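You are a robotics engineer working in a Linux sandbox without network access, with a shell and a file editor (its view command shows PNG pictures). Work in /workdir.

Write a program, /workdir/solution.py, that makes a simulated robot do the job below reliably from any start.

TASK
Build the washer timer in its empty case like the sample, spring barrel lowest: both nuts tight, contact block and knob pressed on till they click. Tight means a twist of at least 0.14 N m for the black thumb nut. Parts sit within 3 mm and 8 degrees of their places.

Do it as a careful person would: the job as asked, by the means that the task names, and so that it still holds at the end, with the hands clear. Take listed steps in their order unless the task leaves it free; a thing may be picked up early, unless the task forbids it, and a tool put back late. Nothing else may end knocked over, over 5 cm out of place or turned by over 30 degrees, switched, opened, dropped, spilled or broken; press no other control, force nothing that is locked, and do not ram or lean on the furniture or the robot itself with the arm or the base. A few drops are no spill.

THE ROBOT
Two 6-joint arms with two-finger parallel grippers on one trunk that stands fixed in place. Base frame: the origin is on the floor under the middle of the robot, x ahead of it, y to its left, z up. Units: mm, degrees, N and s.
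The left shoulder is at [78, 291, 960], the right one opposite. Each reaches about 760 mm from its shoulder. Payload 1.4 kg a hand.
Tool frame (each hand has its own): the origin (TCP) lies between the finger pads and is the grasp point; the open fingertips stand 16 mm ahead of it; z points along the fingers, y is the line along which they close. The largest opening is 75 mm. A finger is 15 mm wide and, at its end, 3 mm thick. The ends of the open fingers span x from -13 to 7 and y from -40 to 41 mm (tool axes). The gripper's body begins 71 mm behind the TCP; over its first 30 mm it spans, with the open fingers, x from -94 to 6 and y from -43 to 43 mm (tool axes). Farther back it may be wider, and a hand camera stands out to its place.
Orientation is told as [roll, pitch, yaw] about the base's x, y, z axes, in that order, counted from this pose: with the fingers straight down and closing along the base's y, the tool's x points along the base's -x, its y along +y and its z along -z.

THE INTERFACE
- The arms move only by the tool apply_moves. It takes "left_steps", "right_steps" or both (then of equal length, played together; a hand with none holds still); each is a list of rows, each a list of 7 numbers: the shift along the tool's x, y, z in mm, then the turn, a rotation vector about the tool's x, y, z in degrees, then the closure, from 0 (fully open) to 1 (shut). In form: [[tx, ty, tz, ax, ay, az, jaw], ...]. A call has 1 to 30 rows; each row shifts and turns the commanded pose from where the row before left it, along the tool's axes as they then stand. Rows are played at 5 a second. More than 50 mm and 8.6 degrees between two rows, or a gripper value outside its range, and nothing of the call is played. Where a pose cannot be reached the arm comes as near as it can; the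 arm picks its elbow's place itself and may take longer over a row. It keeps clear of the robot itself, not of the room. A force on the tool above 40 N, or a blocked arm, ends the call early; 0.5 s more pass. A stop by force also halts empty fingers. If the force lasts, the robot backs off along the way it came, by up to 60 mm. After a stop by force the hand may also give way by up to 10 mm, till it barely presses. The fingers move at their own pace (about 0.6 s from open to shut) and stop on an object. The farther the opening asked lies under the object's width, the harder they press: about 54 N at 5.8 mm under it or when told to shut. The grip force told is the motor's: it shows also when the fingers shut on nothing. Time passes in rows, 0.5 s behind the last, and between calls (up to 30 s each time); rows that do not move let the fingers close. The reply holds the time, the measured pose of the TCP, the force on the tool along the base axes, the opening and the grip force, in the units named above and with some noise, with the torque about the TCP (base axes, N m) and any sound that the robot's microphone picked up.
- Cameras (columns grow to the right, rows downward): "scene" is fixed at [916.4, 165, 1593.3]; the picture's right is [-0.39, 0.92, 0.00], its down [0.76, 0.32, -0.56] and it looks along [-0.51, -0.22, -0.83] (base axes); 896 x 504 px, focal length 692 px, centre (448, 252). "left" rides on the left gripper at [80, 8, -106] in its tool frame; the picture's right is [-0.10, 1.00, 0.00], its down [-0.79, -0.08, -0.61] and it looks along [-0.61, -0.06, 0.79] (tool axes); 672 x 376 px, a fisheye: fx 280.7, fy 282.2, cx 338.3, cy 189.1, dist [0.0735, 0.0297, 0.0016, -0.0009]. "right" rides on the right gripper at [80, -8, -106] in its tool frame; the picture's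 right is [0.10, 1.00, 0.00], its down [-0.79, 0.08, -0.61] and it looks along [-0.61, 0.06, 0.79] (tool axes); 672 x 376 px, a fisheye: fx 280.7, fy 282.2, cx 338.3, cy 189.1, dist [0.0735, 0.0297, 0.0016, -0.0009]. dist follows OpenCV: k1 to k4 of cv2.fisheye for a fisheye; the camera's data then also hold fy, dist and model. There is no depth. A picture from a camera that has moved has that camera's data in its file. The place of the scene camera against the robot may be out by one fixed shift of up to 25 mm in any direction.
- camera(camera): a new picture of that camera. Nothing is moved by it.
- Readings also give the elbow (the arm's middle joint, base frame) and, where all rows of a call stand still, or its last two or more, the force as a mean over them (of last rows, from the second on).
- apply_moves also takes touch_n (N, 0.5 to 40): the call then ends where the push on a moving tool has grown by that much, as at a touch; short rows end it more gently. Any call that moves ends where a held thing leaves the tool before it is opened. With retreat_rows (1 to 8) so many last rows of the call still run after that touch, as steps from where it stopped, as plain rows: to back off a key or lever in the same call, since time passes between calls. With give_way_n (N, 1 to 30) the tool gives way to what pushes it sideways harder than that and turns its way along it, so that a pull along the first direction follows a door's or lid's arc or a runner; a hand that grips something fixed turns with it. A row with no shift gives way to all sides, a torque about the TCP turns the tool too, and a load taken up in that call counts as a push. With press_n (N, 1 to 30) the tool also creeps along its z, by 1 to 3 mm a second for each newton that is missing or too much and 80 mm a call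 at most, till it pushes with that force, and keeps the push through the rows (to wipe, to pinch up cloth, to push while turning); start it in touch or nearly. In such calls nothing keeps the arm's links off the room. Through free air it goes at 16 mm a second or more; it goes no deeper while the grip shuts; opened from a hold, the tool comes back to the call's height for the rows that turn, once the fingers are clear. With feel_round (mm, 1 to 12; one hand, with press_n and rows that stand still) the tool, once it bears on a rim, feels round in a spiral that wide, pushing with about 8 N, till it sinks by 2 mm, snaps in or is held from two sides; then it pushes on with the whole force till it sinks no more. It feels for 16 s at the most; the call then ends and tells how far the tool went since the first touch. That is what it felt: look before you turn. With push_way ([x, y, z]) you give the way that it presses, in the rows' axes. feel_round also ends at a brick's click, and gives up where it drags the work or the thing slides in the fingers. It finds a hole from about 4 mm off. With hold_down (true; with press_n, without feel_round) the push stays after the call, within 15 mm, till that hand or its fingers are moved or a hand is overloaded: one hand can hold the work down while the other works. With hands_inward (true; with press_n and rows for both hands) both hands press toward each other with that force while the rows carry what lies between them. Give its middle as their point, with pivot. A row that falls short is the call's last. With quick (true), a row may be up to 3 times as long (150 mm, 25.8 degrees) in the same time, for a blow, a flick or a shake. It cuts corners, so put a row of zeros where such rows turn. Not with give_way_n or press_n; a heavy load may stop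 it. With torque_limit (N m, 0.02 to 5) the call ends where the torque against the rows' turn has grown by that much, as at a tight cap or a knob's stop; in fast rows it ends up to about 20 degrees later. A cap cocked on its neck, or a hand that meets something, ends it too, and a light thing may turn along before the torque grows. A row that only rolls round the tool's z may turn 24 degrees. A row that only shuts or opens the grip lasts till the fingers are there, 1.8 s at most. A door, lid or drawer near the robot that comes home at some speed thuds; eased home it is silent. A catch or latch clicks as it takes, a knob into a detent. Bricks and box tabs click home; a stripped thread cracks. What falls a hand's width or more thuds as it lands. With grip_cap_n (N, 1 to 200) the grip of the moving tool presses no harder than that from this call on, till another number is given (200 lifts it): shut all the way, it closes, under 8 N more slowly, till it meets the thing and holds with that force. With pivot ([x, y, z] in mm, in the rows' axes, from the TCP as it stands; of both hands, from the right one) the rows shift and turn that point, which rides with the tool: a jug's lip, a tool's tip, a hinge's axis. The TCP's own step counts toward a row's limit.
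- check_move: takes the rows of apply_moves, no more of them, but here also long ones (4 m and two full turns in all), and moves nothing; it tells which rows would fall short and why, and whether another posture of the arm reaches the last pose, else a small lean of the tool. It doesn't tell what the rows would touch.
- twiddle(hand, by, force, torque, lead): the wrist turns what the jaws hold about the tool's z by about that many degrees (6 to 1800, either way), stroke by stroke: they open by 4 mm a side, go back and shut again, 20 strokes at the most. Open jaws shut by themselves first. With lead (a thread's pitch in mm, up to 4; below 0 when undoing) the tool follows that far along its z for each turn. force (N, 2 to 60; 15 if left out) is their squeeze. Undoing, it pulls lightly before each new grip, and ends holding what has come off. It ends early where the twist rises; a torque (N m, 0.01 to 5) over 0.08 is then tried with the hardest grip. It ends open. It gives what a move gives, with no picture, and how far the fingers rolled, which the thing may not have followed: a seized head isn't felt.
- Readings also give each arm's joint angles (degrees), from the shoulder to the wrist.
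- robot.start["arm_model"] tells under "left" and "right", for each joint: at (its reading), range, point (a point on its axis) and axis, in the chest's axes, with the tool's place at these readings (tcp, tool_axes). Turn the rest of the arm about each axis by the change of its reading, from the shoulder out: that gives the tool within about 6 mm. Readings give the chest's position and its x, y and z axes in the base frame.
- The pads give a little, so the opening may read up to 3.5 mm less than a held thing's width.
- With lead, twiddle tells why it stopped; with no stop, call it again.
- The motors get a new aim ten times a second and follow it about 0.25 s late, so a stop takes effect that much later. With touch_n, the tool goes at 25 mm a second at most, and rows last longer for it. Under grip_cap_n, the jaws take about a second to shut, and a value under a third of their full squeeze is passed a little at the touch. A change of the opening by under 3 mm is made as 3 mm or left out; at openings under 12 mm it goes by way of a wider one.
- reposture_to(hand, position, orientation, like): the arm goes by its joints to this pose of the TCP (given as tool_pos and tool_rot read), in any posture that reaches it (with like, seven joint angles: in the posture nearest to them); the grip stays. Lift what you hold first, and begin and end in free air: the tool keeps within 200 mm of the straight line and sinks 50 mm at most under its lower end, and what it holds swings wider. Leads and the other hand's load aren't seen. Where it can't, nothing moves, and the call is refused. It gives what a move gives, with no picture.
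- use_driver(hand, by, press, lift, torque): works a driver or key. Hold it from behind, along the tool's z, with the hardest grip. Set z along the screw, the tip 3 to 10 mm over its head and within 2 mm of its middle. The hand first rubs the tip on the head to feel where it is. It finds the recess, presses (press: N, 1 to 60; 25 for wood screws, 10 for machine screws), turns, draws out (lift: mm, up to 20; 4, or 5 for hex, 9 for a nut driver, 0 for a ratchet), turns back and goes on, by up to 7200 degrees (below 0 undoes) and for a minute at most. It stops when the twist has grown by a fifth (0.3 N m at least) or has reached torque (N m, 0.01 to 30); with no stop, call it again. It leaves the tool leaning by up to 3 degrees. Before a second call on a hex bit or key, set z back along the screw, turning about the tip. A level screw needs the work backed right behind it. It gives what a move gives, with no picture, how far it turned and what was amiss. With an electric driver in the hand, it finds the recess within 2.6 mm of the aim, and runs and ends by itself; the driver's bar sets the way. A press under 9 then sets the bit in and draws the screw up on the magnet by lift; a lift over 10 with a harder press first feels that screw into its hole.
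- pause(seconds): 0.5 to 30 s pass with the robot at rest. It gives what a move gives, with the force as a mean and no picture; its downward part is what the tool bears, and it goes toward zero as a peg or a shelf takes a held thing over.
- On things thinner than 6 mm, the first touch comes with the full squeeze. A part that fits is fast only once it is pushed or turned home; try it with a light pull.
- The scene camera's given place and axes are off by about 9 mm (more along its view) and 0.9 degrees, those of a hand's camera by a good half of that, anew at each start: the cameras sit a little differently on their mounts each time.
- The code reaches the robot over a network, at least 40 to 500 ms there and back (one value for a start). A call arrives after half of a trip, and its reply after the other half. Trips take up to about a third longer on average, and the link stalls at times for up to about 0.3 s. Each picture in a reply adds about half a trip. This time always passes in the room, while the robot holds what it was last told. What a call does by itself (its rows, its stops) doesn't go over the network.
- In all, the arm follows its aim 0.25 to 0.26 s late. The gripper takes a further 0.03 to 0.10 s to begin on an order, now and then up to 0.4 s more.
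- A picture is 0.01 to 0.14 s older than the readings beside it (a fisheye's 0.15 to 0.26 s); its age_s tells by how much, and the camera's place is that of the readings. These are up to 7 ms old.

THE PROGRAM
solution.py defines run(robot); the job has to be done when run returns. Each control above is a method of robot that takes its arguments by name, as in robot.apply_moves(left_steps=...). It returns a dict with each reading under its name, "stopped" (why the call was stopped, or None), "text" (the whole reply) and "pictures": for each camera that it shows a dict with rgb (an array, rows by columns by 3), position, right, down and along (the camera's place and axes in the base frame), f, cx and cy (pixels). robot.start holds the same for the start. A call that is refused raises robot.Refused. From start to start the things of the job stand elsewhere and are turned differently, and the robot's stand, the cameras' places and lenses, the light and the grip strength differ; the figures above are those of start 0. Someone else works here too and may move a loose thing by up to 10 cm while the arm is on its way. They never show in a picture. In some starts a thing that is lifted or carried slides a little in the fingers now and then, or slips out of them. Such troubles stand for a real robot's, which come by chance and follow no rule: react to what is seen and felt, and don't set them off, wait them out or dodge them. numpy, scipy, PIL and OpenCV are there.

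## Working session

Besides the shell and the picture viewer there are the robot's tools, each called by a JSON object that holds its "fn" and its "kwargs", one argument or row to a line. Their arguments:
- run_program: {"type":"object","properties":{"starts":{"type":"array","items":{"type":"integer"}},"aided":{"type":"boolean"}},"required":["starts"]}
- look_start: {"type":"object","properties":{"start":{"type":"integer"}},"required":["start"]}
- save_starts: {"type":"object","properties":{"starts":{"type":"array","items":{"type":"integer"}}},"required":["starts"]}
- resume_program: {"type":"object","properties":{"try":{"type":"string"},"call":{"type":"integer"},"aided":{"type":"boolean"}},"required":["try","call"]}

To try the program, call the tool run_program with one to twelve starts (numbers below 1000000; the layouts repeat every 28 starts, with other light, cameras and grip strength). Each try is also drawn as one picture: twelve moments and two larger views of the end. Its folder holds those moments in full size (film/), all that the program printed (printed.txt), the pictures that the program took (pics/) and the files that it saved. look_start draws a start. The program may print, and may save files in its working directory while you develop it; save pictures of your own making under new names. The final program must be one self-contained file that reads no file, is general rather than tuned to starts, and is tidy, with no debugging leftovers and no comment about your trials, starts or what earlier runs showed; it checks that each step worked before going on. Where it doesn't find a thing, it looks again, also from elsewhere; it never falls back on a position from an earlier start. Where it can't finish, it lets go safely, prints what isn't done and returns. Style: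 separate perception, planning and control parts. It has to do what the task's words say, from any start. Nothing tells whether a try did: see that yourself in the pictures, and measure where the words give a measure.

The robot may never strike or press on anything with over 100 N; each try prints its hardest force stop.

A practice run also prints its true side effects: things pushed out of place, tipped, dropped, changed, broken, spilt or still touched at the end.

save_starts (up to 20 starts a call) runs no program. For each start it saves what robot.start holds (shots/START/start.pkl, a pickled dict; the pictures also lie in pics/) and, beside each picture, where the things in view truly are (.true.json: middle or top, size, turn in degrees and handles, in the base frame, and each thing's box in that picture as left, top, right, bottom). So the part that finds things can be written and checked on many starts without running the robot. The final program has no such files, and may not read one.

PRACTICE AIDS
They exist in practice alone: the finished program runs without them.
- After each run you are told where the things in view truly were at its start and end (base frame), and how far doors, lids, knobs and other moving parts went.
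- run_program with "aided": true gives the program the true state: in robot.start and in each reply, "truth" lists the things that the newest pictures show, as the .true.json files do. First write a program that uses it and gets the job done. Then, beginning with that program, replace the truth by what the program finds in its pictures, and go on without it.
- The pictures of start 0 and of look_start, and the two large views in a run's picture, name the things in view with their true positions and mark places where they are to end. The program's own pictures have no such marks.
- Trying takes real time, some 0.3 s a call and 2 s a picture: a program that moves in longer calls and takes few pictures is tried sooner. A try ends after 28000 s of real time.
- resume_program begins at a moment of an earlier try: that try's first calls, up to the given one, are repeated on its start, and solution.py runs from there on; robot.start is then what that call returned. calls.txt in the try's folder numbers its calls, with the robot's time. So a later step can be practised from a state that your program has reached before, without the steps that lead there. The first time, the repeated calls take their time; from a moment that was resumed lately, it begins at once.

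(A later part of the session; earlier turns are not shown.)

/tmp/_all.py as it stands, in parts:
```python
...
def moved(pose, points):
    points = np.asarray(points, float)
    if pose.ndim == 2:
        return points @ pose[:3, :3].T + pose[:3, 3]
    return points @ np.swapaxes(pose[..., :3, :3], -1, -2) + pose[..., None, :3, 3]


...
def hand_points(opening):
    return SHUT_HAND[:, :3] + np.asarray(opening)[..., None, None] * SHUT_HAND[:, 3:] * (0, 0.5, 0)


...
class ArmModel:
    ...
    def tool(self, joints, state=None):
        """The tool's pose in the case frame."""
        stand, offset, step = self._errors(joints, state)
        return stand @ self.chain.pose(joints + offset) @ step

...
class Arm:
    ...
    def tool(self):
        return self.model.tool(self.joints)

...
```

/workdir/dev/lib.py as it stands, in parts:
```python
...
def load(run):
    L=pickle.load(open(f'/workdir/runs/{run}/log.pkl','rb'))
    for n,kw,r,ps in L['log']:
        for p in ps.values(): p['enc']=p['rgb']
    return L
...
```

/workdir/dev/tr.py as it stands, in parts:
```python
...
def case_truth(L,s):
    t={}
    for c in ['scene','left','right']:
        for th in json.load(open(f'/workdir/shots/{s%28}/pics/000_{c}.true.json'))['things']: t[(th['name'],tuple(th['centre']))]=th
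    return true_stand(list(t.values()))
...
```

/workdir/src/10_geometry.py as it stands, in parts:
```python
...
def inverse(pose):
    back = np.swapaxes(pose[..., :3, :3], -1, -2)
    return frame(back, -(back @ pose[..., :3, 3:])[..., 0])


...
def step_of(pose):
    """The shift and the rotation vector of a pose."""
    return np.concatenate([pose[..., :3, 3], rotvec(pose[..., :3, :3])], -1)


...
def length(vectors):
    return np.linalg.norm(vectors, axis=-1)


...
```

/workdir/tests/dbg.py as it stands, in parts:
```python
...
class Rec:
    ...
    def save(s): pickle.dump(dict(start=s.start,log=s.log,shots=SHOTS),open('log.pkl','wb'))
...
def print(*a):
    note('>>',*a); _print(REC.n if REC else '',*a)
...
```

View /workdir/v/a.png

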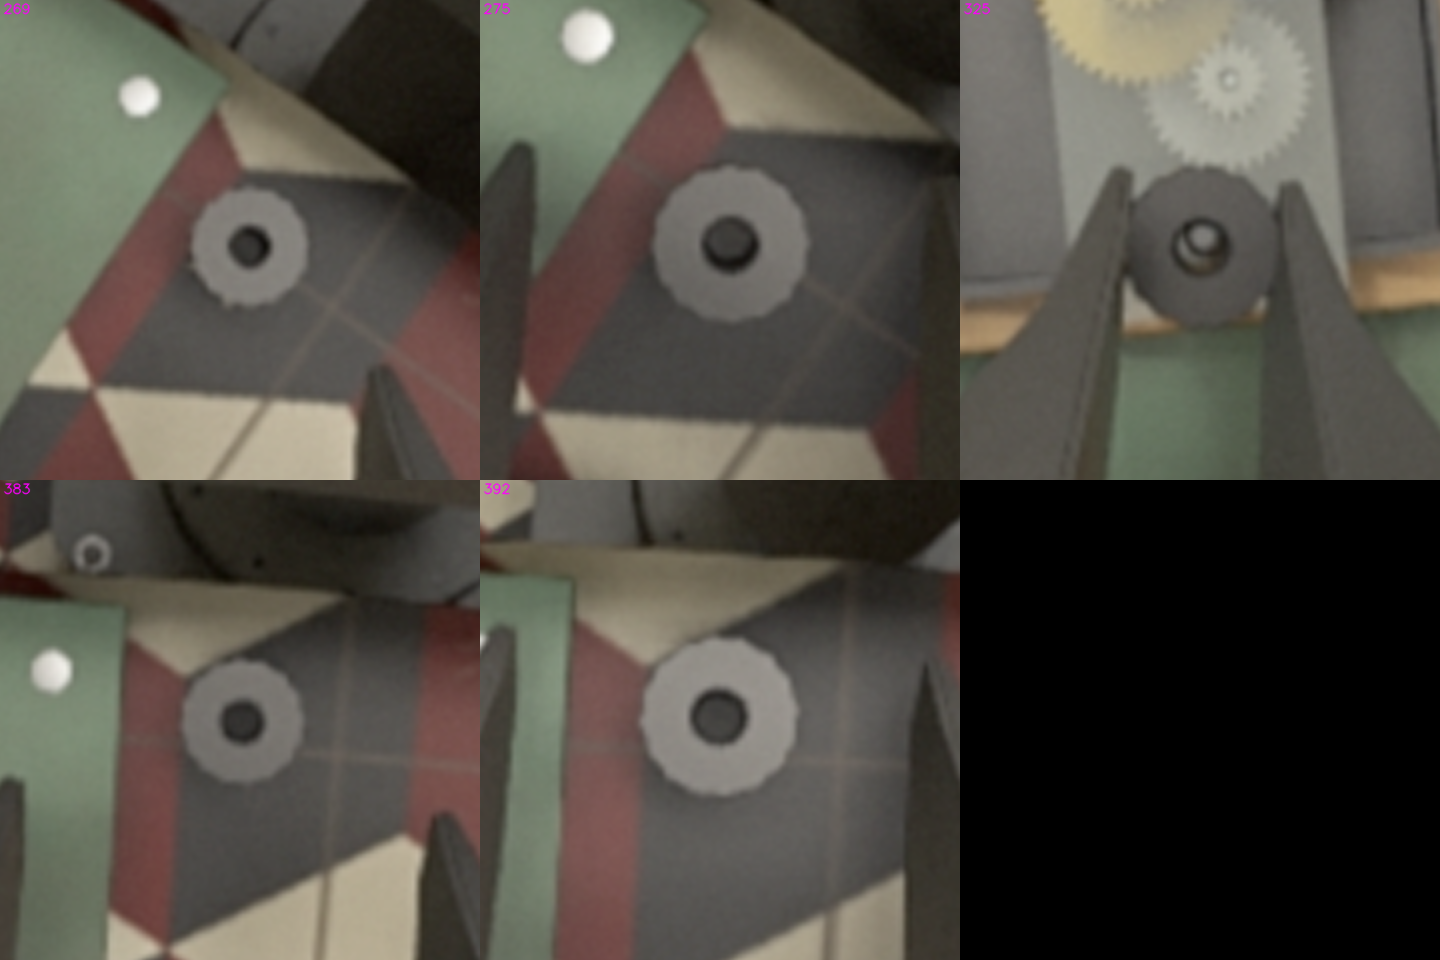

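```bash
cd /workdir && awk -F'|' '$1>=299 && $1<=335' runs/033_start138/notes.txt | cut -c1-150; cat dev/tr.py; grep -n "def fit_held" -A32 src/20_tracking.py
```

```text
299|657 == thumb nut right 10 [-143.7 308.6 -3.0] -30/-30 [0.0 -60.0 56.7] -30/-100 12.0
301|664      cam 0.77/196 s0 [0.3 0.1 -0.1]
301|664    sight 0.58 [-1.0 0.0 0.0]
301|664    stance 0.63 lean 180
301|664    fit 0.73/77 sink 0.8 [0.2 -0.3 -0.0] [-144.5 308.4 -3.0] lean 0 ray -1.00
303|667      cam rejected 0.00/0 s0 [0.0 0.0 0.0]
303|667    fit 0.48/62 sink 0.9 [0.2 0.4 0.1] [-143.5 308.6 -3.0] lean 0 ray -1.00
304|670   deepen 3.3
305|671   deepen 3.2
307|672      cam rejected 0.00/0 s0 [0.0 0.0 0.0]
307|672    fit 0.45/66 sink 0.9 [-0.6 0.3 0.4] [-143.6 309.0 -3.1] lean 0 ray -1.00
307|672   at grip: ahead -0.4 aside -2.9 deep -2.9 open 52
309|677   shut 18.6 45.0
313|686      cam 0.66/473 s1 [-0.4 -0.6 -0.7]
313|686      steady 0.36 slid 0.47
313|686    held 0.47/44 [-1.6 0.1 4.9 -0.0 -0.9 0.0]
315|688      cam 0.61/395 s4 [0.4 -0.1 0.4]
315|688      steady 0.51 slid 0.56
315|688    held 0.51/43 [-0.2 0.2 0.1 -0.0 -0.0 0.0]
315|688   hover [1.5 0.4 3.7 -0.1 -0.4 -0.0]
317|692   peck [-0.0 -0.1 2.6 -0.3 -0.5 -1.8] [0.1 -0.1 0.0]
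320|696      cam 0.65/395 s1 [-0.1 0.1 0.1]
320|696      steady 0.59 slid 0.61
320|696    held 0.59/45 [0.2 0.1 0.0 -0.0 0.0 0.0]
320|696   hover [3.0 2.2 4.1 0.4 -0.2 -0.2]
322|700   peck [-0.4 -1.1 2.0 -0.2 -0.8 -2.2] [0.5 -0.3 0.0]
325|703      cam 0.61/415 s5 [0.2 0.4 0.0]
325|703      steady 0.43 slid 0.55
325|703    held 0.55/43 [-0.1 -0.1 3.4 0.0 -0.1 -0.0]
325|703   hover [1.1 -0.1 8.3 -0.0 -0.1 -0.0]
327|708   peck [-0.4 -2.0 7.8 -0.3 0.2 0.0] [1.5 -0.2 0.0]
330|711      cam 0.58/419 s1 [0.1 -0.2 0.0]
330|711      steady 0.54 slid 0.55
330|711    held 0.54/43 [-0.0 -0.1 0.0 0.0 -0.0 -0.0]
330|711   hover [1.1 0.0 7.5 -0.1 0.2 -0.0]
332|716   peck [0.1 -1.1 7.3 -0.2 0.2 -0.1] [1.9 -0.8 0.0]
335|719      cam 0.59/410 s6 [0.4 0.2 0.1]
335|719      steady 0.55 slid 0.57
335|719    held 0.55/43 [0.0 -0.0 -0.0 0.0 0.0 -0.0]
335|719   hover [1.4 0.3 7.0 -0.2 -0.0 -0.1]
"""python3 tr.py run name n0 n1: truth of a part in the case frame at the picture calls"""
exec(open('/workdir/dev/lib.py').read()); exec(open('/workdir/tests/rec.py').read())
def case_truth(L,s):
    t={}
    for c in ['scene','left','right']:
        for th in json.load(open(f'/workdir/shots/{s%28}/pics/000_{c}.true.json'))['things']: t[(th['name'],tuple(th['centre']))]=th
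    return true_stand(list(t.values()))
if __name__=='__main__':
    run=glob.glob(f'/workdir/runs/{sys.argv[1]}*')[0].split('/')[-1]; L=load(run); S=case_truth(L,int(run.split('start')[1]))
    for n,s in L['shots'].items():
        if int(sys.argv[3])<=n<=int(sys.argv[4]):
            r=L['log'][s['at']][2]; tool=s['pose']@inverse(s['mount']); o=''
            if s['index'] is not None: q=tool@s['held']; o=f"believed {moved(q,timer_parts()[s['index']].solid.middle).round(1)} lean {lean_of(q):.0f}"
            print(n,[(moved(S,t['centre']).round(1).tolist(),t.get('tilt'),t['yaw']) for t in r.get('truth',[]) if sys.argv[2] in t['name']],o)
190:def fit_held(picture, part, tool, held, others):
191-    """Fits a part between the fingers, where it may have slid down; held is its last pose in the tool frame."""
192-    def fit_from(rise, doubt, reaches):
193-        return fit_part(picture, part, raised(tool @ held, rise), to_part @ doubt @ to_part.T, others, reaches, True)
194-
195-    to_part = adjoint(inverse(held) @ frame(origin=FINGERTIP))
196-    fit = fit_from(0, spread((0.7, 0.3, 0.5), (0.3, 0.5, 0.3)), (3, 2, 1.5))
197-    if fit.support > 0.8:
198-        return fit
199-    loose = spread((1, 0.3, 1), (0.3, 2, 0.3)) + along_own_axes(tool, spread((0, 0, 2), 0))
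200-    slid = max((fit_from(rise, loose, (5, 3, 2, 1.5)) for rise in range(3, -13, -3)), key=lambda fit: fit.support)
201-    note(f"     steady {fit.support:.2f} slid {slid.support:.2f}")  #DBG
202-    return slid if slid.support > (1.15 if part.round else 1.25) * fit.support + 0.05 else fit
203-
204-
205-def adjoint(pose):
206-    """Turns a small step in the frame at pose into the same motion in the outer frame."""
207-    axes, (x, y, z) = pose[:3, :3], pose[:3, 3]
208-    lever = np.radians(np.array([[0, -z, y], [z, 0, -x], [-y, x, 0]]))
209-    return np.block([[axes, lever @ axes], [np.zeros((3, 3)), axes]])
210-
211-
212-def spread(shift, angle):
213-    """The covariance of a step from its standard deviations."""
214-    return np.diag(np.r_[np.broadcast_to(shift, 3), np.broadcast_to(angle, 3)].astype(float) ** 2)
215-
216-
217-def along_own_axes(pose, doubt):
218-    """The covariance of a step along the outer axes, told along the axes of a pose."""
219-    back = np.kron(np.eye(2), pose[:3, :3].T)
220-    return back @ doubt @ back.T
221-
222-
```

```bash
cd /workdir && awk -F'|' '($1>=285 && $1<=318) || ($1>=339 && $1<=356) || ($1>=376 && $1<=385) || ($1>=406 && $1<=416) || ($1>=437 && $1<=483)' runs/033_start117/notes.txt | grep -v "cam [0-9r]" | cut -c1-170
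```

```text
285|592 survey top p[-107.0 -194.0 10.0]0.27 thumb[-122.0 245.0 0.0]0.60 thumb[-70.0 205.0 0.0]0.54 knob[-72.0 335.0 -3.0]0.50
285|592 == top plate right 18 [-107.1 -193.7 10.0] 48/-75 [-10.0 130.0 0.0] 48/5 12.0
287|608    sight 0.17 [1.0 0.0 0.0]
287|608    sight 0.11 [1.0 7.0 0.0]
287|608    fit 0.54/256 sink 0.3 [-0.6 1.0 0.4] [-106.7 -192.7 10.4] lean 0 ray -0.33
289|612    fit 0.54/307 sink 0.3 [-2.1 1.4 1.5] [-107.6 -191.3 10.5] lean 1 ray -0.21
290|615   deepen 4.7
292|616    fit 0.50/229 sink 0.3 [0.7 -4.3 -0.7] [-105.8 -195.7 9.5] lean 0 ray -0.09
292|616   at grip: ahead 5.6 aside -0.2 deep 1.1 open 72
295|620    fit 0.56/270 sink 0.3 [-0.9 3.0 1.2] [-106.8 -193.6 9.8] lean 1 ray -0.18
297|622    fit 0.67/208 sink 0.3 [0.2 -0.6 -0.2] [-105.7 -194.6 9.8] lean 0 ray -0.05
297|622   at grip: ahead 0.8 aside 4.0 deep 3.6 open 72
299|626   shut 38.8 51.7
302|633      steady 0.77 slid 0.76
302|633    held 0.77/71 [0.0 -0.3 0.4 0.2 0.0 0.0]
304|636   lowered [3.0 -1.4 14.1 -0.4 -0.1 0.2]
308|648 == top plate left 5 [-8.1 132.7 0.0] 30/-10 [0.0 0.0 52.7] 30/-90 12.0
311|655    sight 0.58 [6.0 0.0 0.0]
311|655    fit 0.97/322 sink 0.3 [0.9 0.0 -0.1] [-1.3 132.8 -0.1] lean 0 ray -0.59
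313|657    fit 0.95/325 sink 0.3 [0.7 -0.4 0.5] [-0.8 132.4 -0.2] lean 0 ray -0.46
315|660    fit 0.93/307 sink 0.2 [-0.4 0.5 0.0] [-1.0 132.8 -0.2] lean 0 ray -0.41
315|660   at grip: ahead -0.7 aside 0.7 deep -1.1 open 72
317|664   shut 38.8 51.9
318|666   !! stopped in row 5 (left hand): the held thing left the tool; the commanded pose is now the measured one
318|666   short [0.3 0.3 -0.4 0.1 -0.1 0.2]
318|666 >> the left arm did not get where it was sent
339|737 == top plate left 6 [-4.0 134.0 0.0] 40/-9 [0.0 0.0 52.7] 40/-90 12.0
344|749    sight 0.30 [0.0 0.0 0.0]
344|749    sight 0.34 [0.0 0.0 0.0]
344|749    fit 0.72/387 sink 0.3 [-0.1 -0.5 -0.0] [-4.1 133.5 -0.0] lean 0 ray -0.88
348|758    fit 0.90/291 sink 0.2 [0.9 -0.3 -0.1] [-3.6 132.9 -0.3] lean 1 ray -0.41
349|760   deepen 1.3
351|762    fit 0.92/289 sink 0.3 [-1.3 0.5 -0.5] [-4.5 133.3 -0.5] lean 0 ray -0.35
351|762   at grip: ahead -0.1 aside -0.8 deep -1.8 open 72
353|767   shut 38.8 52.5
355|771   !! stopped in row 6 (left hand): the held thing left the tool; the commanded pose is now the measured one
355|771   short [-2.4 16.6 -33.0 10.2 -39.1 -54.5]
355|771 >> the left arm did not get where it was sent
376|842 == top plate left 8 [-3.0 112.0 10.0] 20/-12 [0.0 0.0 52.7] 20/-90 12.0
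379|849    sight 0.12 [-3.0 0.0 0.0]
379|849    sight 0.12 [-3.0 -1.0 0.0]
379|849    fit 0.42/347 sink 0.3 [1.9 0.4 -0.0] [-4.1 112.4 10.0] lean 0 ray -0.62
381|853    fit 0.33/340 sink 0.3 [-0.2 -0.1 0.3] [-4.5 112.5 10.0] lean 0 ray -0.48
383|856    fit 0.38/303 sink 0.3 [-1.1 0.3 -0.2] [-5.2 112.8 10.0] lean 0 ray -0.43
383|856   at grip: ahead -1.4 aside 0.1 deep 0.3 open 72
385|860   !! stopped in row 1 (left hand): the held thing left the tool; the commanded pose is now the measured one
385|860   shut 0.0 41.2
385|860 >> the top plate is not between the fingers
406|934 == top plate left 10 [1.0 108.0 0.0] 20/-6 [0.0 0.0 52.7] 20/-90 12.0
409|941    sight 0.64 [-1.0 0.0 0.0]
409|941    fit 0.91/357 sink 0.3 [0.4 0.1 -0.1] [0.4 108.1 -0.1] lean 0 ray -0.62
411|944    fit 0.92/320 sink 0.3 [0.4 -1.0 1.0] [0.7 107.8 -0.1] lean 0 ray -0.49
413|946    fit 0.95/319 sink 0.3 [0.1 0.7 0.1] [0.6 108.3 -0.1] lean 0 ray -0.45
413|946   at grip: ahead 0.6 aside 0.5 deep -0.5 open 51
415|949   shut 39.2 51.4
416|951   !! stopped in row 8 (left hand): the held thing left the tool; the commanded pose is now the measured one
416|951   short [-0.1 0.2 -0.8 0.7 0.3 0.1]
416|951 >> the left arm did not get where it was sent
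437|1023 == top plate left 10 [-13.0 111.0 0.0] 5/-171 [-10.0 130.0 0.0] 5/-175 12.0
443|1038    sight 0.45 [0.0 0.0 0.0]
443|1038    fit 0.73/412 sink 0.3 [0.3 0.3 -0.1] [-12.7 111.3 -0.1] lean 0 ray -0.84
447|1047    fit 0.88/203 sink 0.3 [-0.7 -0.5 -0.3] [-12.6 111.3 -0.0] lean 0 ray -0.97
448|1049   deepen 3.3
450|1050    fit 0.86/205 sink 0.3 [-1.6 -0.8 0.0] [-12.8 111.3 -0.1] lean 0 ray -0.96
450|1050   at grip: ahead 0.6 aside -0.4 deep 0.1 open 56
452|1054   shut 39.2 55.2
455|1058      steady 0.68 slid 0.74
455|1058    held 0.68/175 [-1.8 -1.2 -1.0 0.1 0.1 -1.3]
457|1062   lowered [1.7 1.2 -0.6 0.2 0.2 0.3]
459|1065 == top plate left 9 [-10.9 131.9 0.0] 35/-10 [0.0 0.0 52.7] 35/-90 12.0
464|1081    sight 0.39 [1.0 1.0 0.0]
464|1081    fit 0.78/320 sink 0.4 [0.5 -0.2 -0.1] [-9.3 132.7 -0.1] lean 0 ray -0.88
468|1088    fit 0.94/300 sink 0.3 [-0.2 -0.4 -0.5] [-9.3 132.6 -0.3] lean 0 ray -0.44
469|1090   deepen 1.3
471|1091    fit 0.92/290 sink 0.2 [-0.3 0.3 0.0] [-9.4 132.8 -0.3] lean 0 ray -0.39
471|1091   at grip: ahead 0.2 aside -1.3 deep -1.2 open 72
473|1096   shut 38.8 54.7
476|1102      steady 0.46 slid 0.51
476|1102    held 0.46/270 [-0.3 -0.5 0.5 -0.1 0.1 0.2]
478|1104      steady 0.61 slid 0.62
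478|1104    held 0.61/241 [0.1 -0.1 -0.0 -0.0 0.1 0.1]
478|1104   hover [-0.4 -0.1 6.2 -0.2 -0.3 0.1]
479|1108   peck [-0.3 0.1 -6.0 0.0 -0.2 0.1] [0.1 -0.1 0.0]
480|1109   lowered [-0.4 -0.0 -0.5 0.0 -0.0 0.1]
483|1113   check 0.94/174 height -0.7 lean 0 ray 0.62 0.9 0.9 0.9 0.9 0.4 0.4 0.3
483|1113 checkpoint thumb nut
483|1113 == thumb nut left 7 [-70.0 206.0 0.0] 43/-70 [0.0 -60.0 56.7] 43/-70 12.0
```

View /workdir/runs/033_start138/film/08_763s.png

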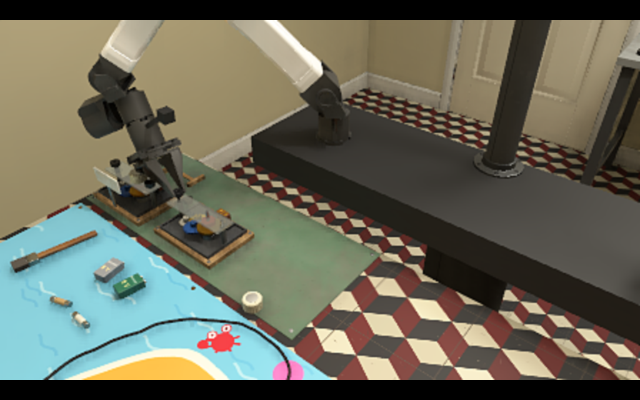

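```bash
cd /workdir/dev && cat > f13.py <<'EOF'
exec(open('/workdir/dev/lib.py').read()); exec(open('/workdir/tests/rec.py').read())
exec(open('/workdir/dev/tr.py').read().split("if __name__")[0])
run=sys.argv[1]; side=sys.argv[2]; name=sys.argv[3]
L=load(run); S=case_truth(L,int(run.split('start')[1]))
for n in range(int(sys.argv[4]),int(sys.argv[5])+1):
    nm,kw,r,_=L['log'][n-1]
    if nm=='camera': continue
    tr=[(moved(S,t['centre']).round(1).tolist(),t.get('tilt')) for t in r.get('truth',[]) if name in t['name']][:1]
    print(n,nm[:5],len(kw.get(side+'_steps',[])),'pos',r[side+'_tool_pos'],'F',r[side+'_force'],'M',r[side+'_wrist_torque'],'w',r[side+'_width'],tr)
EOF
python3 f13.py 033_start138 right "thumb nut" 308 372
```

```text
308 apply 1 pos [201.5, -77.1, 755.5] F [1.2, -1.9, 6.2] M [-0.09, 0.0, 0.06] w 19.1 [([-144.1, 313.3, 3.0], 0)]
309 apply 1 pos [201.5, -76.9, 755.5] F [1.6, -2.1, 5.9] M [-0.08, -0.01, 0.02] w 18.6 [([-144.1, 313.3, 3.0], 0)]
310 apply 5 pos [199.4, -78.0, 771.7] F [0.8, -0.4, -2.0] M [0.05, 0.0, -0.04] w 18.6 [([-146.1, 312.3, 18.0], 0)]
311 apply 5 pos [218.5, -77.5, 782.0] F [-2.3, 0.6, 1.0] M [0.04, 0.02, -0.04] w 18.6 [([-129.1, 314.3, 29.0], 0)]
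312 apply 20 pos [342.0, -455.8, 850.5] F [-1.1, 2.6, 0.0] M [0.01, -0.05, -0.04] w 18.6 [([-2.1, -59.7, 98.0], 0)]
314 apply 6 pos [341.8, -457.3, 824.2] F [1.4, -0.4, 1.4] M [0.0, 0.06, 0.02] w 18.6 [([-2.1, -60.7, 72.0], 1)]
316 apply 9 pos [343.0, -456.9, 822.0] F [0.2, -0.6, 7.3] M [-0.6, 0.06, 0.17] w 18.6 [([-1.1, -60.7, 71.0], 1)]
317 apply 3 pos [343.2, -457.1, 821.8] F [-1.5, -0.4, 9.3] M [-0.8, 0.05, 0.16] w 18.6 [([-1.1, -60.7, 71.0], 1)]
318 apply 4 pos [343.5, -456.6, 838.4] F [-0.3, -0.1, -1.4] M [-0.03, -0.04, 0.02] w 18.6 [([-1.1, -60.7, 86.0], 1)]
319 apply 5 pos [344.0, -457.3, 823.6] F [-2.0, 2.0, 0.8] M [0.03, 0.02, -0.02] w 18.6 [([-1.1, -62.7, 72.0], 1)]
321 apply 9 pos [342.6, -454.5, 820.9] F [-2.1, 0.6, 8.0] M [-0.77, -0.06, -0.13] w 18.6 [([-2.1, -59.7, 70.0], 0)]
322 apply 3 pos [342.7, -454.6, 820.6] F [-1.9, 0.6, 9.1] M [-1.05, -0.06, -0.16] w 18.6 [([-2.1, -59.7, 70.0], 0)]
323 apply 4 pos [342.5, -453.7, 838.1] F [1.0, 0.0, -1.2] M [0.03, -0.07, 0.01] w 18.6 [([-3.1, -59.7, 86.0], 0)]
324 apply 5 pos [342.3, -454.7, 825.7] F [-2.1, 2.3, 0.9] M [-0.02, 0.04, -0.04] w 18.6 [([-2.1, -59.7, 73.0], 1)]
326 apply 9 pos [342.4, -454.6, 823.3] F [-2.6, -0.1, 10.5] M [-1.15, -0.06, -0.34] w 18.6 [([-2.1, -59.7, 72.0], 1)]
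327 apply 3 pos [342.7, -454.9, 823.0] F [-2.8, -1.4, 12.7] M [-1.33, -0.04, -0.37] w 18.3 [([-2.1, -59.7, 72.0], 1)]
328 apply 4 pos [342.8, -454.0, 841.4] F [-0.5, 0.4, -0.7] M [-0.03, -0.04, -0.02] w 18.6 [([-2.1, -59.7, 89.0], 1)]
329 apply 6 pos [342.4, -455.1, 823.5] F [-1.6, 1.2, 5.2] M [-0.48, -0.04, -0.12] w 18.6 [([-2.1, -60.7, 72.0], 1)]
331 apply 9 pos [342.8, -455.7, 822.2] F [-2.4, 1.1, 10.4] M [-1.27, -0.09, -0.12] w 18.6 [([-2.1, -60.7, 72.0], 1)]
332 apply 3 pos [343.0, -455.9, 821.9] F [-2.0, 1.6, 13.9] M [-1.41, -0.16, -0.13] w 18.6 [([-2.1, -60.7, 72.0], 1)]
333 apply 4 pos [342.1, -455.4, 840.4] F [-0.1, 0.7, -1.0] M [-0.03, -0.02, 0.0] w 18.6 [([-3.1, -60.7, 88.0], 1)]
334 apply 6 pos [343.1, -455.3, 823.4] F [-2.2, -1.3, 6.9] M [-0.66, 0.02, -0.2] w 18.6 [([-2.1, -60.7, 72.0], 1)]
336 apply 9 pos [345.2, -455.0, 821.8] F [-1.9, -2.5, 10.5] M [-0.66, 0.09, 0.28] w 18.6 [([-0.1, -59.7, 71.0], 1)]
337 apply 3 pos [345.3, -455.2, 821.5] F [-2.6, -3.4, 12.9] M [-0.87, 0.12, 0.24] w 18.6 [([-0.1, -59.7, 71.0], 1)]
338 apply 4 pos [344.3, -453.1, 837.5] F [-0.6, -0.2, -1.6] M [-0.03, -0.03, 0.04] w 18.6 [([-1.1, -58.7, 85.0], 1)]
339 apply 5 pos [341.4, -457.7, 823.0] F [-2.8, 3.8, 4.2] M [-0.39, -0.01, -0.2] w 18.6 [([-2.1, -60.7, 71.0], 1)]
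341 apply 9 pos [344.2, -458.1, 824.2] F [-1.4, -0.9, 14.1] M [-1.4, 0.19, -0.21] w 18.6 [([-0.1, -60.7, 74.0], 3)]
342 apply 3 pos [344.6, -457.8, 824.3] F [-1.6, 0.2, 14.7] M [-1.64, 0.16, -0.23] w 18.3 [([-0.1, -60.7, 74.0], 3)]
343 apply 4 pos [345.4, -457.4, 841.5] F [-0.2, 0.9, -1.6] M [-0.03, -0.01, -0.03] w 18.6 [([0.9, -61.7, 89.0], 3)]
344 apply 6 pos [343.2, -456.0, 823.6] F [-1.5, -0.8, 8.8] M [-0.94, 0.07, -0.12] w 18.6 [([-1.1, -60.7, 72.0], 2)]
346 apply 9 pos [340.7, -456.8, 824.1] F [-4.6, 0.9, 12.6] M [-1.34, -0.13, -0.56] w 18.3 [([-4.1, -60.7, 74.0], 2)]
347 apply 3 pos [340.7, -456.9, 823.8] F [-4.3, 0.9, 14.6] M [-1.57, -0.12, -0.55] w 18.3 [([-4.1, -60.7, 74.0], 2)]
348 apply 5 pos [342.1, -457.2, 841.2] F [-0.3, 0.5, -2.5] M [-0.01, -0.02, -0.03] w 18.6 [([-3.1, -62.7, 88.0], 2)]
349 apply 6 pos [342.5, -455.5, 824.0] F [-0.9, -1.8, 11.9] M [-1.28, -0.12, -0.06] w 18.3 [([-2.1, -60.7, 73.0], 2)]
351 apply 9 pos [345.4, -456.1, 824.6] F [-4.7, -1.3, 15.2] M [-1.61, -0.04, -0.51] w 18.3 [([-0.1, -60.7, 74.0], 3)]
352 apply 3 pos [345.5, -456.1, 824.6] F [-4.6, -1.0, 14.3] M [-1.62, -0.07, -0.47] w 18.3 [([-0.1, -60.7, 75.0], 3)]
353 apply 5 pos [345.8, -455.6, 841.7] F [-0.8, -0.4, -2.2] M [-0.05, -0.03, 0.0] w 18.3 [([0.9, -60.7, 89.0], 3)]
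354 apply 6 pos [341.3, -454.3, 824.2] F [-2.2, -1.1, 9.4] M [-0.95, -0.12, -0.23] w 18.3 [([-3.1, -59.7, 73.0], 2)]
356 apply 9 pos [345.0, -455.0, 823.0] F [-2.5, 0.0, 15.5] M [-1.77, -0.11, -0.19] w 18.3 [([-0.1, -58.7, 73.0], 2)]
357 apply 3 pos [345.0, -455.0, 822.7] F [-1.4, -0.3, 17.6] M [-2.01, -0.13, -0.21] w 18.3 [([-0.1, -58.7, 73.0], 2)]
358 apply 5 pos [345.3, -454.3, 838.9] F [-0.1, 0.0, -1.7] M [0.03, -0.07, -0.03] w 18.3 [([-0.1, -59.7, 86.0], 1)]
359 apply 5 pos [341.0, -453.2, 822.9] F [-1.7, 0.4, 8.2] M [-0.68, -0.05, -0.38] w 18.3 [([-4.1, -58.7, 72.0], 1)]
361 apply 9 pos [342.7, -454.2, 822.0] F [-1.8, 1.1, 14.6] M [-1.7, -0.12, -0.17] w 18.3 [([-2.1, -58.7, 72.0], 1)]
362 apply 3 pos [342.8, -454.3, 821.8] F [-2.1, 0.3, 16.0] M [-1.85, -0.12, -0.2] w 18.3 [([-2.1, -58.7, 72.0], 1)]
363 apply 4 pos [342.4, -453.7, 838.2] F [1.3, -1.2, -1.8] M [-0.01, -0.05, 0.03] w 18.3 [([-2.1, -58.7, 86.0], 1)]
364 apply 5 pos [342.6, -455.6, 822.0] F [-4.3, 3.6, 6.6] M [-0.6, -0.08, -0.34] w 18.3 [([-2.1, -60.7, 71.0], 1)]
366 apply 9 pos [344.7, -456.6, 821.3] F [-1.7, -1.0, 14.8] M [-1.55, -0.03, -0.11] w 18.3 [([-0.1, -60.7, 71.0], 1)]
367 apply 3 pos [344.8, -456.4, 821.2] F [-1.4, -0.5, 16.4] M [-1.68, -0.05, -0.1] w 18.3 [([-0.1, -60.7, 71.0], 1)]
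368 apply 5 pos [346.0, -456.7, 837.9] F [-0.5, -1.0, -1.8] M [0.02, -0.05, -0.01] w 18.3 [([0.9, -62.7, 85.0], 0)]
369 apply 5 pos [341.3, -454.9, 823.8] F [-1.2, -1.6, 3.2] M [-0.36, 0.0, -0.06] w 18.3 [([-3.1, -58.7, 72.0], 1)]
370 repos 0 pos [341.4, -454.7, 823.8] F [-1.1, 0.3, 0.9] M [-0.16, -0.03, -0.06] w 18.3 [([-3.1, -58.7, 72.0], 1)]
371 apply 4 pos [342.7, -457.6, 827.5] F [-0.3, 0.2, -2.1] M [-0.01, -0.04, -0.05] w 18.3 [([-2.1, -61.7, 75.0], 1)]
372 apply 21 pos [224.9, -79.8, 782.6] F [2.8, 0.5, -1.7] M [-0.02, -0.02, 0.05] w 18.3 [([-121.1, 311.3, 29.0], 1)]
```

```bash
cd /workdir/dev && cat > f14.py <<'EOF'
exec(open('/workdir/dev/lib.py').read()); exec(open('/workdir/tests/rec.py').read())
L=load('033_start138')
for n in (313,315,325,355):
    s=L['shots'][n]; tool=s['pose']@inverse(s['mount'])
    pts=moved(tool,hand_points(18.6)); k=(length(pts[:,:2]-(8,-175.6))<22)
    print(n,tool[:3,3].round(1),np.degrees(np.arcsin(-tool[2,0])).round(1),np.degrees(np.arcsin(tool[2,1])).round(1),pts[k][:,2].min(), moved(tool,np.array([(-94,0,-71.)])), L['log'][s['at']-1][2]['right_tool_rot'], s['held'][:3,3], step_of(s['mount']))
EOF
python3 f14.py; python3 show.py 033_start138 325 --part 8 --full --scale 2 --cols 1 | tail -1; grep -n "def tool_axes" -A8 ../src/10_geometry.py
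```

```text
313 [ -0.8 -65.1 108.6] -31.5 -0.1 115.22166445220371 [[ -20.88 -180.63  119.93]] [-2.5, 31.6, -103.0] [-7.29 -0.   16.8 ] [  81.75   -4.64 -106.98  -30.73  -27.63   81.32]
315 [ -0.8 -66.   82.9] -31.9 -0.0 88.7364207989656 [[ -21.37 -181.48   93.42]] [-2.1, 32.1, -103.0] [-3.37  0.05 13.5 ] [  81.75   -4.64 -106.98  -30.73  -27.63   81.32]
325 [ -1.3 -65.4  83.9] -32.3 -0.0 89.05414332247518 [[ -21.83 -180.98   93.73]] [-2.2, 32.6, -102.8] [-3.29  0.28 13.38] [  81.75   -4.64 -106.98  -30.73  -27.63   81.32]
355 [ -2.2 -64.4  84.6] -33.2 -0.4 87.5855285977093 [[ -22.89 -180.11   92.63]] [-2.8, 33.1, -103.2] [-1.37  0.21 10.58] [  81.75   -4.64 -106.98  -30.73  -27.63   81.32]
113:def tool_axes(tilt, heading):
114-    """Fingers that close level and lean by tilt towards the heading; the camera is behind them."""
115-    return about_z(heading) @ turn(np.asarray(tilt, float)[..., None] * (0, -1, 0)) @ FINGERS_DOWN
116-
117-
118-def level_axes(tool):
119-    """The level way in which a tool's camera looks, the way across it, and up."""
120-    across = unit(tool[:3, 1] * (1, 1, 0))
121-    return np.array([np.cross(across, UP), across, UP]).T
```

```bash
cd /workdir && python3 -c "
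from PIL import Image
im=Image.open('runs/033_start138/film/08_763s.png'); print(im.size)
im.crop((50,70,290,280)).resize((1200,1050),Image.LANCZOS).save('v/b.png')"
```

```text
(640, 400)
```

View /workdir/v/b.png

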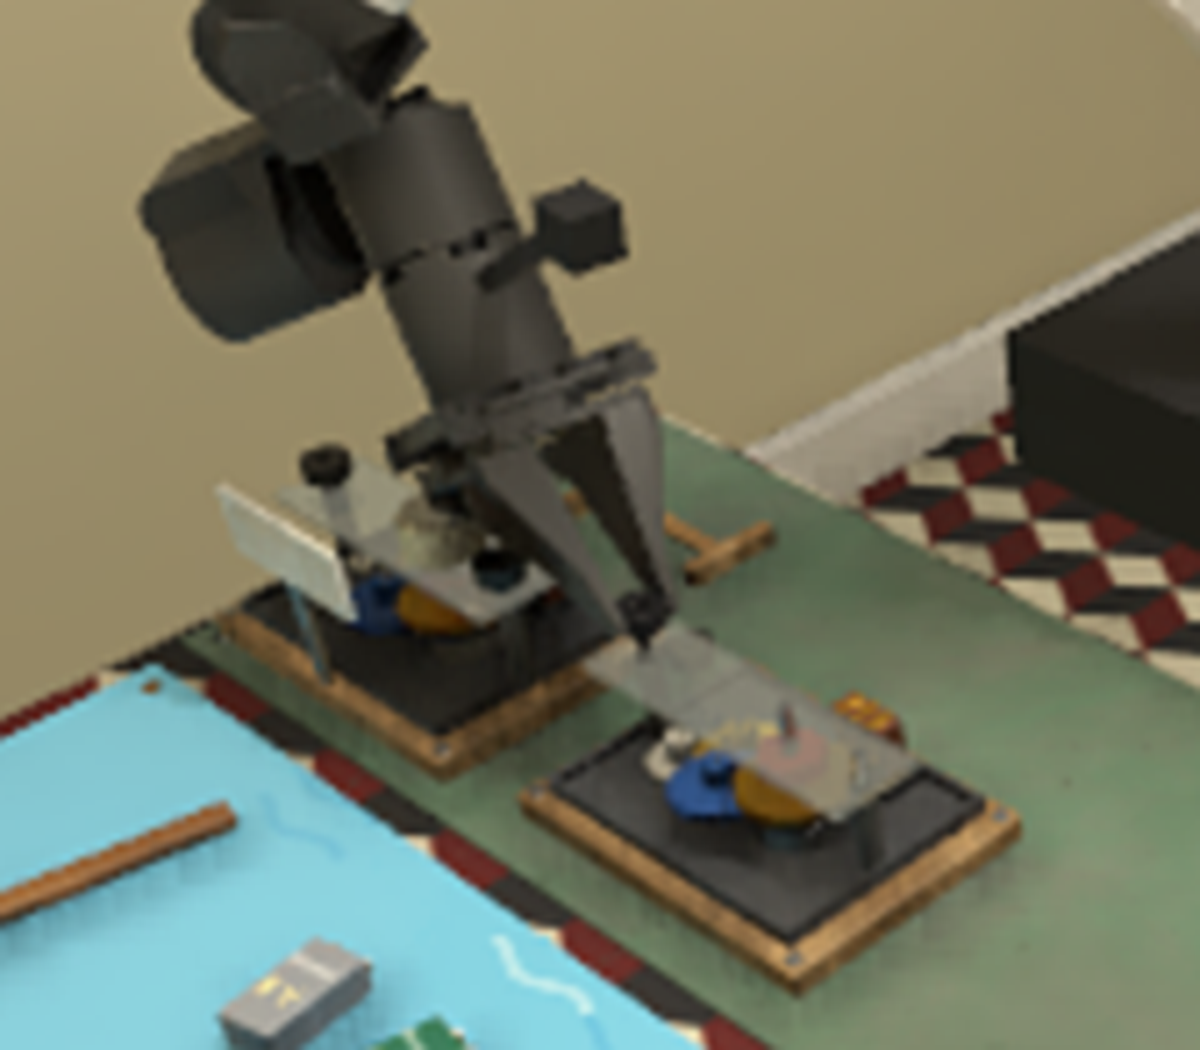

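```bash
cd /workdir/dev && python3 f13.py 033_start138 right "thumb nut" 270 307 | cut -c1-130; python3 f13.py 033_start138 right "thumb nut" 387 412 | cut -c1-130; cat > f14.py <<'EOF'
exec(open('/workdir/dev/lib.py').read()); exec(open('/workdir/tests/rec.py').read())
L=load('033_start138')
for n in (275,282,307,392,399,424):
    s=L['shots'][n]; tool=s['pose']@inverse(s['mount'])
    pts=moved(tool,hand_points(52))
    print(n,tool[:3,3].round(1),np.degrees(np.arcsin(-tool[2,0])).round(1),np.degrees(np.arcsin(tool[2,1])).round(1),[pts[pts[:,2].argsort()[k]].round(1) for k in (0,1,2,3)], moved(tool,np.array([(-94,0,-71.)])))
EOF
python3 f14.py; grep -h "==" ../runs/02[679]*/notes.txt ../runs/033*/notes.txt | grep -E "\] -(2[5-9]|[34][0-9])/" | grep -v "contact" | cut -c1-150 | head -30
```

```text
270 apply 7 pos [197.4, -77.2, 766.6] F [0.4, -0.3, 1.8] M [-0.02, -0.01, 0.03] w 51.9 [([-146.1, 309.3, 3.0], 0)]
272 apply 7 pos [196.1, -79.2, 759.4] F [1.7, -0.1, 6.4] M [-0.06, -0.08, 0.04] w 51.9 [([-146.1, 309.3, 3.0], 0)]
273 apply 3 pos [196.0, -79.2, 759.2] F [0.8, -0.4, 7.9] M [-0.06, -0.13, 0.06] w 51.9 [([-146.1, 309.3, 3.0], 0)]
274 apply 3 pos [195.9, -79.0, 759.0] F [2.6, 0.0, 9.7] M [-0.13, -0.1, 0.12] w 51.9 [([-146.1, 309.3, 3.0], 0)]
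276 apply 5 pos [193.9, -81.7, 777.3] F [1.5, 2.0, -1.2] M [0.06, 0.02, 0.04] w 51.9 [([-146.1, 309.3, 3.0], 0)]
277 apply 4 pos [198.1, -78.7, 766.4] F [-1.8, -1.5, 1.2] M [-0.05, 0.03, 0.0] w 51.9 [([-146.1, 309.3, 3.0], 0)]
279 apply 7 pos [200.5, -78.1, 759.5] F [-2.1, -1.3, 3.0] M [-0.04, -0.02, -0.02] w 51.9 [([-146.1, 309.3, 3.0], 0)]
280 apply 3 pos [200.5, -78.1, 759.4] F [-1.8, -1.4, 5.7] M [-0.07, -0.07, 0.02] w 51.6 [([-146.1, 309.3, 3.0], 0)]
281 apply 3 pos [200.5, -77.9, 759.1] F [-0.6, 0.0, 7.4] M [-0.09, -0.12, 0.04] w 51.6 [([-146.1, 309.3, 3.0], 0)]
283 apply 5 pos [199.3, -80.4, 776.9] F [1.6, 3.0, -1.2] M [0.03, 0.0, -0.05] w 51.9 [([-146.1, 309.3, 3.0], 0)]
284 apply 4 pos [195.9, -77.8, 766.9] F [1.1, 0.0, 0.7] M [-0.07, 0.0, 0.01] w 51.9 [([-146.1, 309.3, 3.0], 0)]
286 apply 7 pos [198.2, -76.8, 759.6] F [-1.0, -2.1, 3.0] M [0.0, -0.04, 0.01] w 51.9 [([-146.1, 309.3, 3.0], 0)]
287 apply 3 pos [198.2, -76.7, 759.3] F [-0.2, -1.4, 4.8] M [-0.03, -0.09, 0.01] w 51.9 [([-146.1, 309.3, 3.0], 0)]
288 apply 3 pos [198.1, -76.6, 759.1] F [0.2, -1.2, 7.3] M [-0.04, -0.09, 0.06] w 51.9 [([-146.1, 309.3, 3.0], 0)]
290 apply 5 pos [196.9, -79.3, 776.2] F [2.8, 1.0, -1.0] M [0.05, -0.02, 0.03] w 51.9 [([-146.1, 309.3, 3.0], 0)]
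291 apply 4 pos [196.2, -78.9, 767.3] F [0.1, 0.1, 1.1] M [-0.06, -0.06, -0.01] w 51.9 [([-146.1, 309.3, 3.0], 0)]
293 apply 7 pos [199.4, -79.3, 759.2] F [-3.3, -1.0, 3.4] M [-0.05, 0.01, -0.01] w 51.9 [([-146.1, 309.3, 3.0], 0)]
294 apply 3 pos [199.4, -79.3, 759.0] F [-1.8, -0.5, 5.4] M [-0.05, -0.08, 0.04] w 51.6 [([-146.1, 309.3, 3.0], 0)]
295 apply 3 pos [199.4, -79.2, 758.7] F [-1.2, -0.6, 6.9] M [-0.12, -0.11, 0.01] w 51.6 [([-146.1, 309.3, 3.0], 0)]
297 apply 5 pos [198.2, -81.6, 777.2] F [2.0, 1.9, -2.3] M [0.04, -0.02, -0.04] w 51.9 [([-146.1, 309.3, 3.0], 0)]
298 apply 4 pos [199.2, -80.5, 793.1] F [-0.7, -1.0, -1.4] M [0.0, -0.03, -0.04] w 51.9 [([-146.1, 309.3, 3.0], 0)]
299 apply 6 pos [223.5, -80.9, 802.3] F [-1.7, -2.1, 0.8] M [0.03, 0.03, -0.06] w 51.9 [([-146.1, 309.3, 3.0], 0)]
300 apply 16 pos [228.3, -82.6, 805.3] F [1.4, 1.3, -1.6] M [-0.03, 0.01, 0.0] w 51.9 [([-146.1, 309.3, 3.0], 0)]
302 apply 7 pos [197.6, -82.3, 765.3] F [0.8, -0.6, 1.7] M [-0.05, -0.02, 0.05] w 51.9 [([-146.1, 309.3, 3.0], 0)]
304 apply 7 pos [201.3, -79.2, 758.3] F [0.6, -3.7, 5.2] M [-0.12, 0.0, 0.12] w 51.9 [([-146.1, 309.3, 3.0], 0)]
305 apply 3 pos [201.7, -78.9, 757.9] F [0.4, -2.5, 7.9] M [-0.21, -0.01, 0.15] w 51.9 [([-146.1, 309.3, 3.0], 0)]
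306 apply 3 pos [202.1, -78.5, 757.6] F [3.1, -4.4, 11.1] M [-0.31, 0.04, 0.2] w 51.9 [([-146.1, 309.3, 3.0], 0)]
387 apply 6 pos [194.1, -78.0, 761.9] F [1.4, -0.4, 1.4] M [-0.04, 0.02, 0.01] w 52.5 [([-151.1, 310.3, 3.0], 0)]
389 apply 7 pos [194.2, -77.8, 759.0] F [-0.5, -1.6, 6.8] M [-0.1, -0.01, 0.09] w 52.5 [([-151.1, 310.3, 3.0], 0)]
390 apply 3 pos [194.4, -77.6, 758.5] F [1.4, -1.4, 8.0] M [-0.2, -0.03, 0.13] w 52.5 [([-151.1, 310.3, 3.0], 0)]
391 apply 3 pos [194.7, -77.1, 757.6] F [4.4, -1.2, 10.9] M [-0.28, -0.09, 0.19] w 52.5 [([-151.1, 310.3, 3.0], 0)]
393 apply 5 pos [192.3, -79.9, 781.0] F [1.9, 0.2, -0.5] M [0.0, -0.08, 0.01] w 52.5 [([-151.1, 310.3, 3.0], 0)]
394 apply 4 pos [191.7, -80.0, 762.2] F [0.3, -0.9, 1.5] M [-0.03, -0.01, 0.04] w 52.5 [([-151.1, 310.3, 3.0], 0)]
396 apply 7 pos [192.0, -80.7, 757.9] F [-2.0, -2.3, 5.5] M [-0.09, -0.02, 0.07] w 52.5 [([-151.1, 310.3, 3.0], 0)]
397 apply 3 pos [192.1, -80.6, 757.4] F [1.6, -1.5, 7.9] M [-0.21, -0.01, 0.09] w 52.5 [([-151.1, 310.3, 3.0], 0)]
398 apply 3 pos [192.6, -80.2, 756.7] F [1.3, -1.6, 10.7] M [-0.25, -0.06, 0.13] w 52.5 [([-151.1, 310.3, 3.0], 0)]
400 apply 5 pos [189.8, -83.9, 778.2] F [1.3, 0.6, -1.3] M [0.06, 0.03, 0.0] w 52.5 [([-151.1, 310.3, 3.0], 0)]
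401 apply 5 pos [195.7, -76.9, 765.9] F [2.5, 1.2, -1.0] M [-0.04, 0.0, 0.05] w 52.5 [([-151.1, 310.3, 3.0], 0)]
403 apply 7 pos [196.2, -77.9, 758.6] F [-1.2, -2.1, 6.9] M [-0.07, -0.06, 0.08] w 52.5 [([-151.1, 310.3, 3.0], 0)]
404 apply 3 pos [196.2, -77.7, 758.0] F [0.4, -0.8, 9.6] M [-0.2, -0.01, 0.07] w 52.5 [([-151.1, 310.3, 3.0], 0)]
405 apply 3 pos [196.6, -77.1, 757.3] F [2.5, -0.7, 11.7] M [-0.28, -0.06, 0.18] w 52.5 [([-151.1, 310.3, 3.0], 0)]
407 apply 5 pos [195.1, -80.1, 780.0] F [2.3, 0.4, -2.0] M [0.06, 0.02, 0.01] w 52.5 [([-151.1, 310.3, 3.0], 0)]
408 apply 4 pos [192.4, -78.8, 762.8] F [-0.2, 0.1, 1.8] M [-0.09, -0.01, 0.02] w 52.5 [([-151.1, 310.3, 3.0], 0)]
410 apply 7 pos [193.3, -79.6, 758.0] F [-1.3, -2.5, 5.0] M [-0.11, -0.04, -0.04] w 52.5 [([-151.1, 310.3, 3.0], 0)]
411 apply 3 pos [193.4, -79.5, 757.7] F [-0.3, -1.2, 7.5] M [-0.16, 0.0, 0.0] w 52.5 [([-151.1, 310.3, 3.0], 0)]
412 apply 3 pos [194.1, -78.9, 757.2] F [1.0, -1.6, 9.4] M [-0.27, -0.01, 0.1] w 52.5 [([-151.1, 310.3, 3.0], 0)]
275 [-142.9  309.9   18.2] -29.9 -0.0 [array([-161.5,  332.9,    4.2]), array([-159.9,  330.1,    4.2]), array([-134. ,  285. ,    4.3]), array([-132.4,  282.2,    4.3])] [[-41.49 367.99  32.91]]
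282 [-140.4  311.8   18.3] -30.0 -0.1 [array([-159. ,  334.7,    4.4]), array([-157.4,  331.9,    4.4]), array([-131.5,  286.9,    4.4]), array([-129.9,  284.1,    4.4])] [[-39.17 370.2   32.9 ]]
307 [-138.3  309.3   16.7] -30.0 -0.7 [array([-127.7,  336.8,    2.4]), array([-129.3,  334. ,    2.5]), array([-124.3,  335.1,    3.1]), array([-155.5,  289.1,    3.1])] [[-37.22 250.49  31.1 ]]
392 [-145.8  309.4   17.4] -37.0 -1.6 [array([-151.8,  338.3,    3.4]), array([-151.9,  335.1,    3.5]), array([-148.1,  338.5,    3.5]), array([-143.2,  339. ,    3.6])] [[-28.05 307.88  17.54]]
399 [-148.5  307.1   16.9] -37.9 -2.7 [array([-154.7,  335.7,    2.4]), array([-146. ,  336.4,    2.5]), array([-150.9,  336. ,    2.5]), array([-154.7,  332.5,    2.6])] [[-30.7  305.48  15.05]]
424 [-146.   313.4   18.6] -36.0 -0.9 [array([-165.5,  335.7,    4.7]), array([-163.9,  332.9,    4.8]), array([-162.4,  337.7,    5. ]), array([-160.7,  334.7,    5. ])] [[-43.3  371.15  20.68]]
121|327 == blue gear left 11 [-47.0 397.0 -3.0] -25/-50 [15.3 -3.0 26.9] -25/30 12.0
153|371 == blue gear left 15 [-45.8 398.7 -2.5] -25/-40 [15.3 -3.0 26.9] -25/30 12.0
220|651 == blue gear left 17 [-49.0 402.0 -3.0] -30/-40 [15.3 -3.0 26.9] -30/30 12.0
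252|693 == blue gear left 20 [-51.1 401.9 -2.6] -35/-50 [-50.0 240.0 0.0] -35/-50 12.0
284|735 == blue gear left 22 [-53.2 402.5 -3.0] -35/-40 [-50.0 240.0 0.0] -35/-50 12.0
141|299 == switch cam left 11 [-21.0 380.0 -3.0] -25/-50 [0.0 22.0 41.7] -25/170 12.0
122|280 == switch cam right 9 [-150.0 -49.0 0.0] -25/-60 [0.0 22.0 41.7] -25/-50 12.0
124|255 == switch cam right 10 [-141.0 78.0 0.0] -25/10 [0.0 22.0 41.7] -25/-40 12.0
351|691 == thumb nut right 10 [-143.0 308.0 -3.0] -30/30 [0.0 60.0 56.7] -30/40 12.0
113|243 == blue gear left 11 [-46.0 398.0 -3.0] -25/-40 [15.3 -3.0 26.9] -25/30 12.0
56|152 == white gear left 10 [-7.0 356.0 -3.0] -30/-90 [8.1 -36.5 16.9] -30/30 12.0
122|270 == switch cam right 8 [-150.0 -49.0 0.0] -25/-60 [0.0 22.0 41.7] -25/-50 12.0
122|275 == switch cam right 8 [-150.0 -49.0 0.0] -25/-50 [0.0 22.0 41.7] -25/-50 12.0
153|370 == switch cam right 10 [-142.0 79.0 0.0] -25/20 [0.0 22.0 41.7] -25/-40 12.0
267|607 == thumb nut right 10 [-144.0 308.0 -3.0] -30/30 [0.0 -60.0 56.7] -30/30 12.0
299|657 == thumb nut right 10 [-143.7 308.6 -3.0] -30/-30 [0.0 -60.0 56.7] -30/-100 12.0
381|796 == thumb nut right 12 [-149.0 310.9 -3.0] -25/-1 [0.0 -60.0 56.7] -25/90 12.0
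384|804 == thumb nut right 50 [-149.2 310.9 9.0] -35/-1 [-0.0 254.1 13.8] 45/90 12.0
416|848 == thumb nut right 51 [-149.7 310.5 9.0] -35/29 [-0.0 254.1 13.8] 45/90 12.0
450|895 == thumb nut right 52 [-149.8 311.0 9.0] -35/-31 [-0.0 254.1 13.8] 45/90 12.0
482|940 == thumb nut right 53 [-150.1 310.0 9.0] -35/-1 [-0.0 254.1 13.8] 45/90 12.0
514|983 == thumb nut right 54 [-149.7 310.7 9.0] -35/29 [-0.0 254.1 13.8] 45/90 12.0
546|1027 == thumb nut right 54 [-150.0 311.0 9.0] -35/-31 [-0.0 254.1 13.8] 45/90 12.0
580|1075 == thumb nut right 56 [-150.0 309.7 9.0] -35/-1 [-0.0 254.1 13.8] 45/90 12.0
612|1118 == thumb nut right 56 [-149.4 310.8 9.0] -35/29 [-0.0 254.1 13.8] 45/90 12.0
644|1162 == thumb nut right 57 [-149.9 310.9 9.0] -35/-31 [-0.0 254.1 13.8] 45/90 12.0
676|1207 == thumb nut right 58 [-149.9 310.1 9.0] -35/29 [-0.0 254.1 13.8] 45/90 12.0
710|1254 == thumb nut right 59 [-149.9 311.0 9.0] -35/-31 [-0.0 254.1 13.8] 45/90 12.0
```

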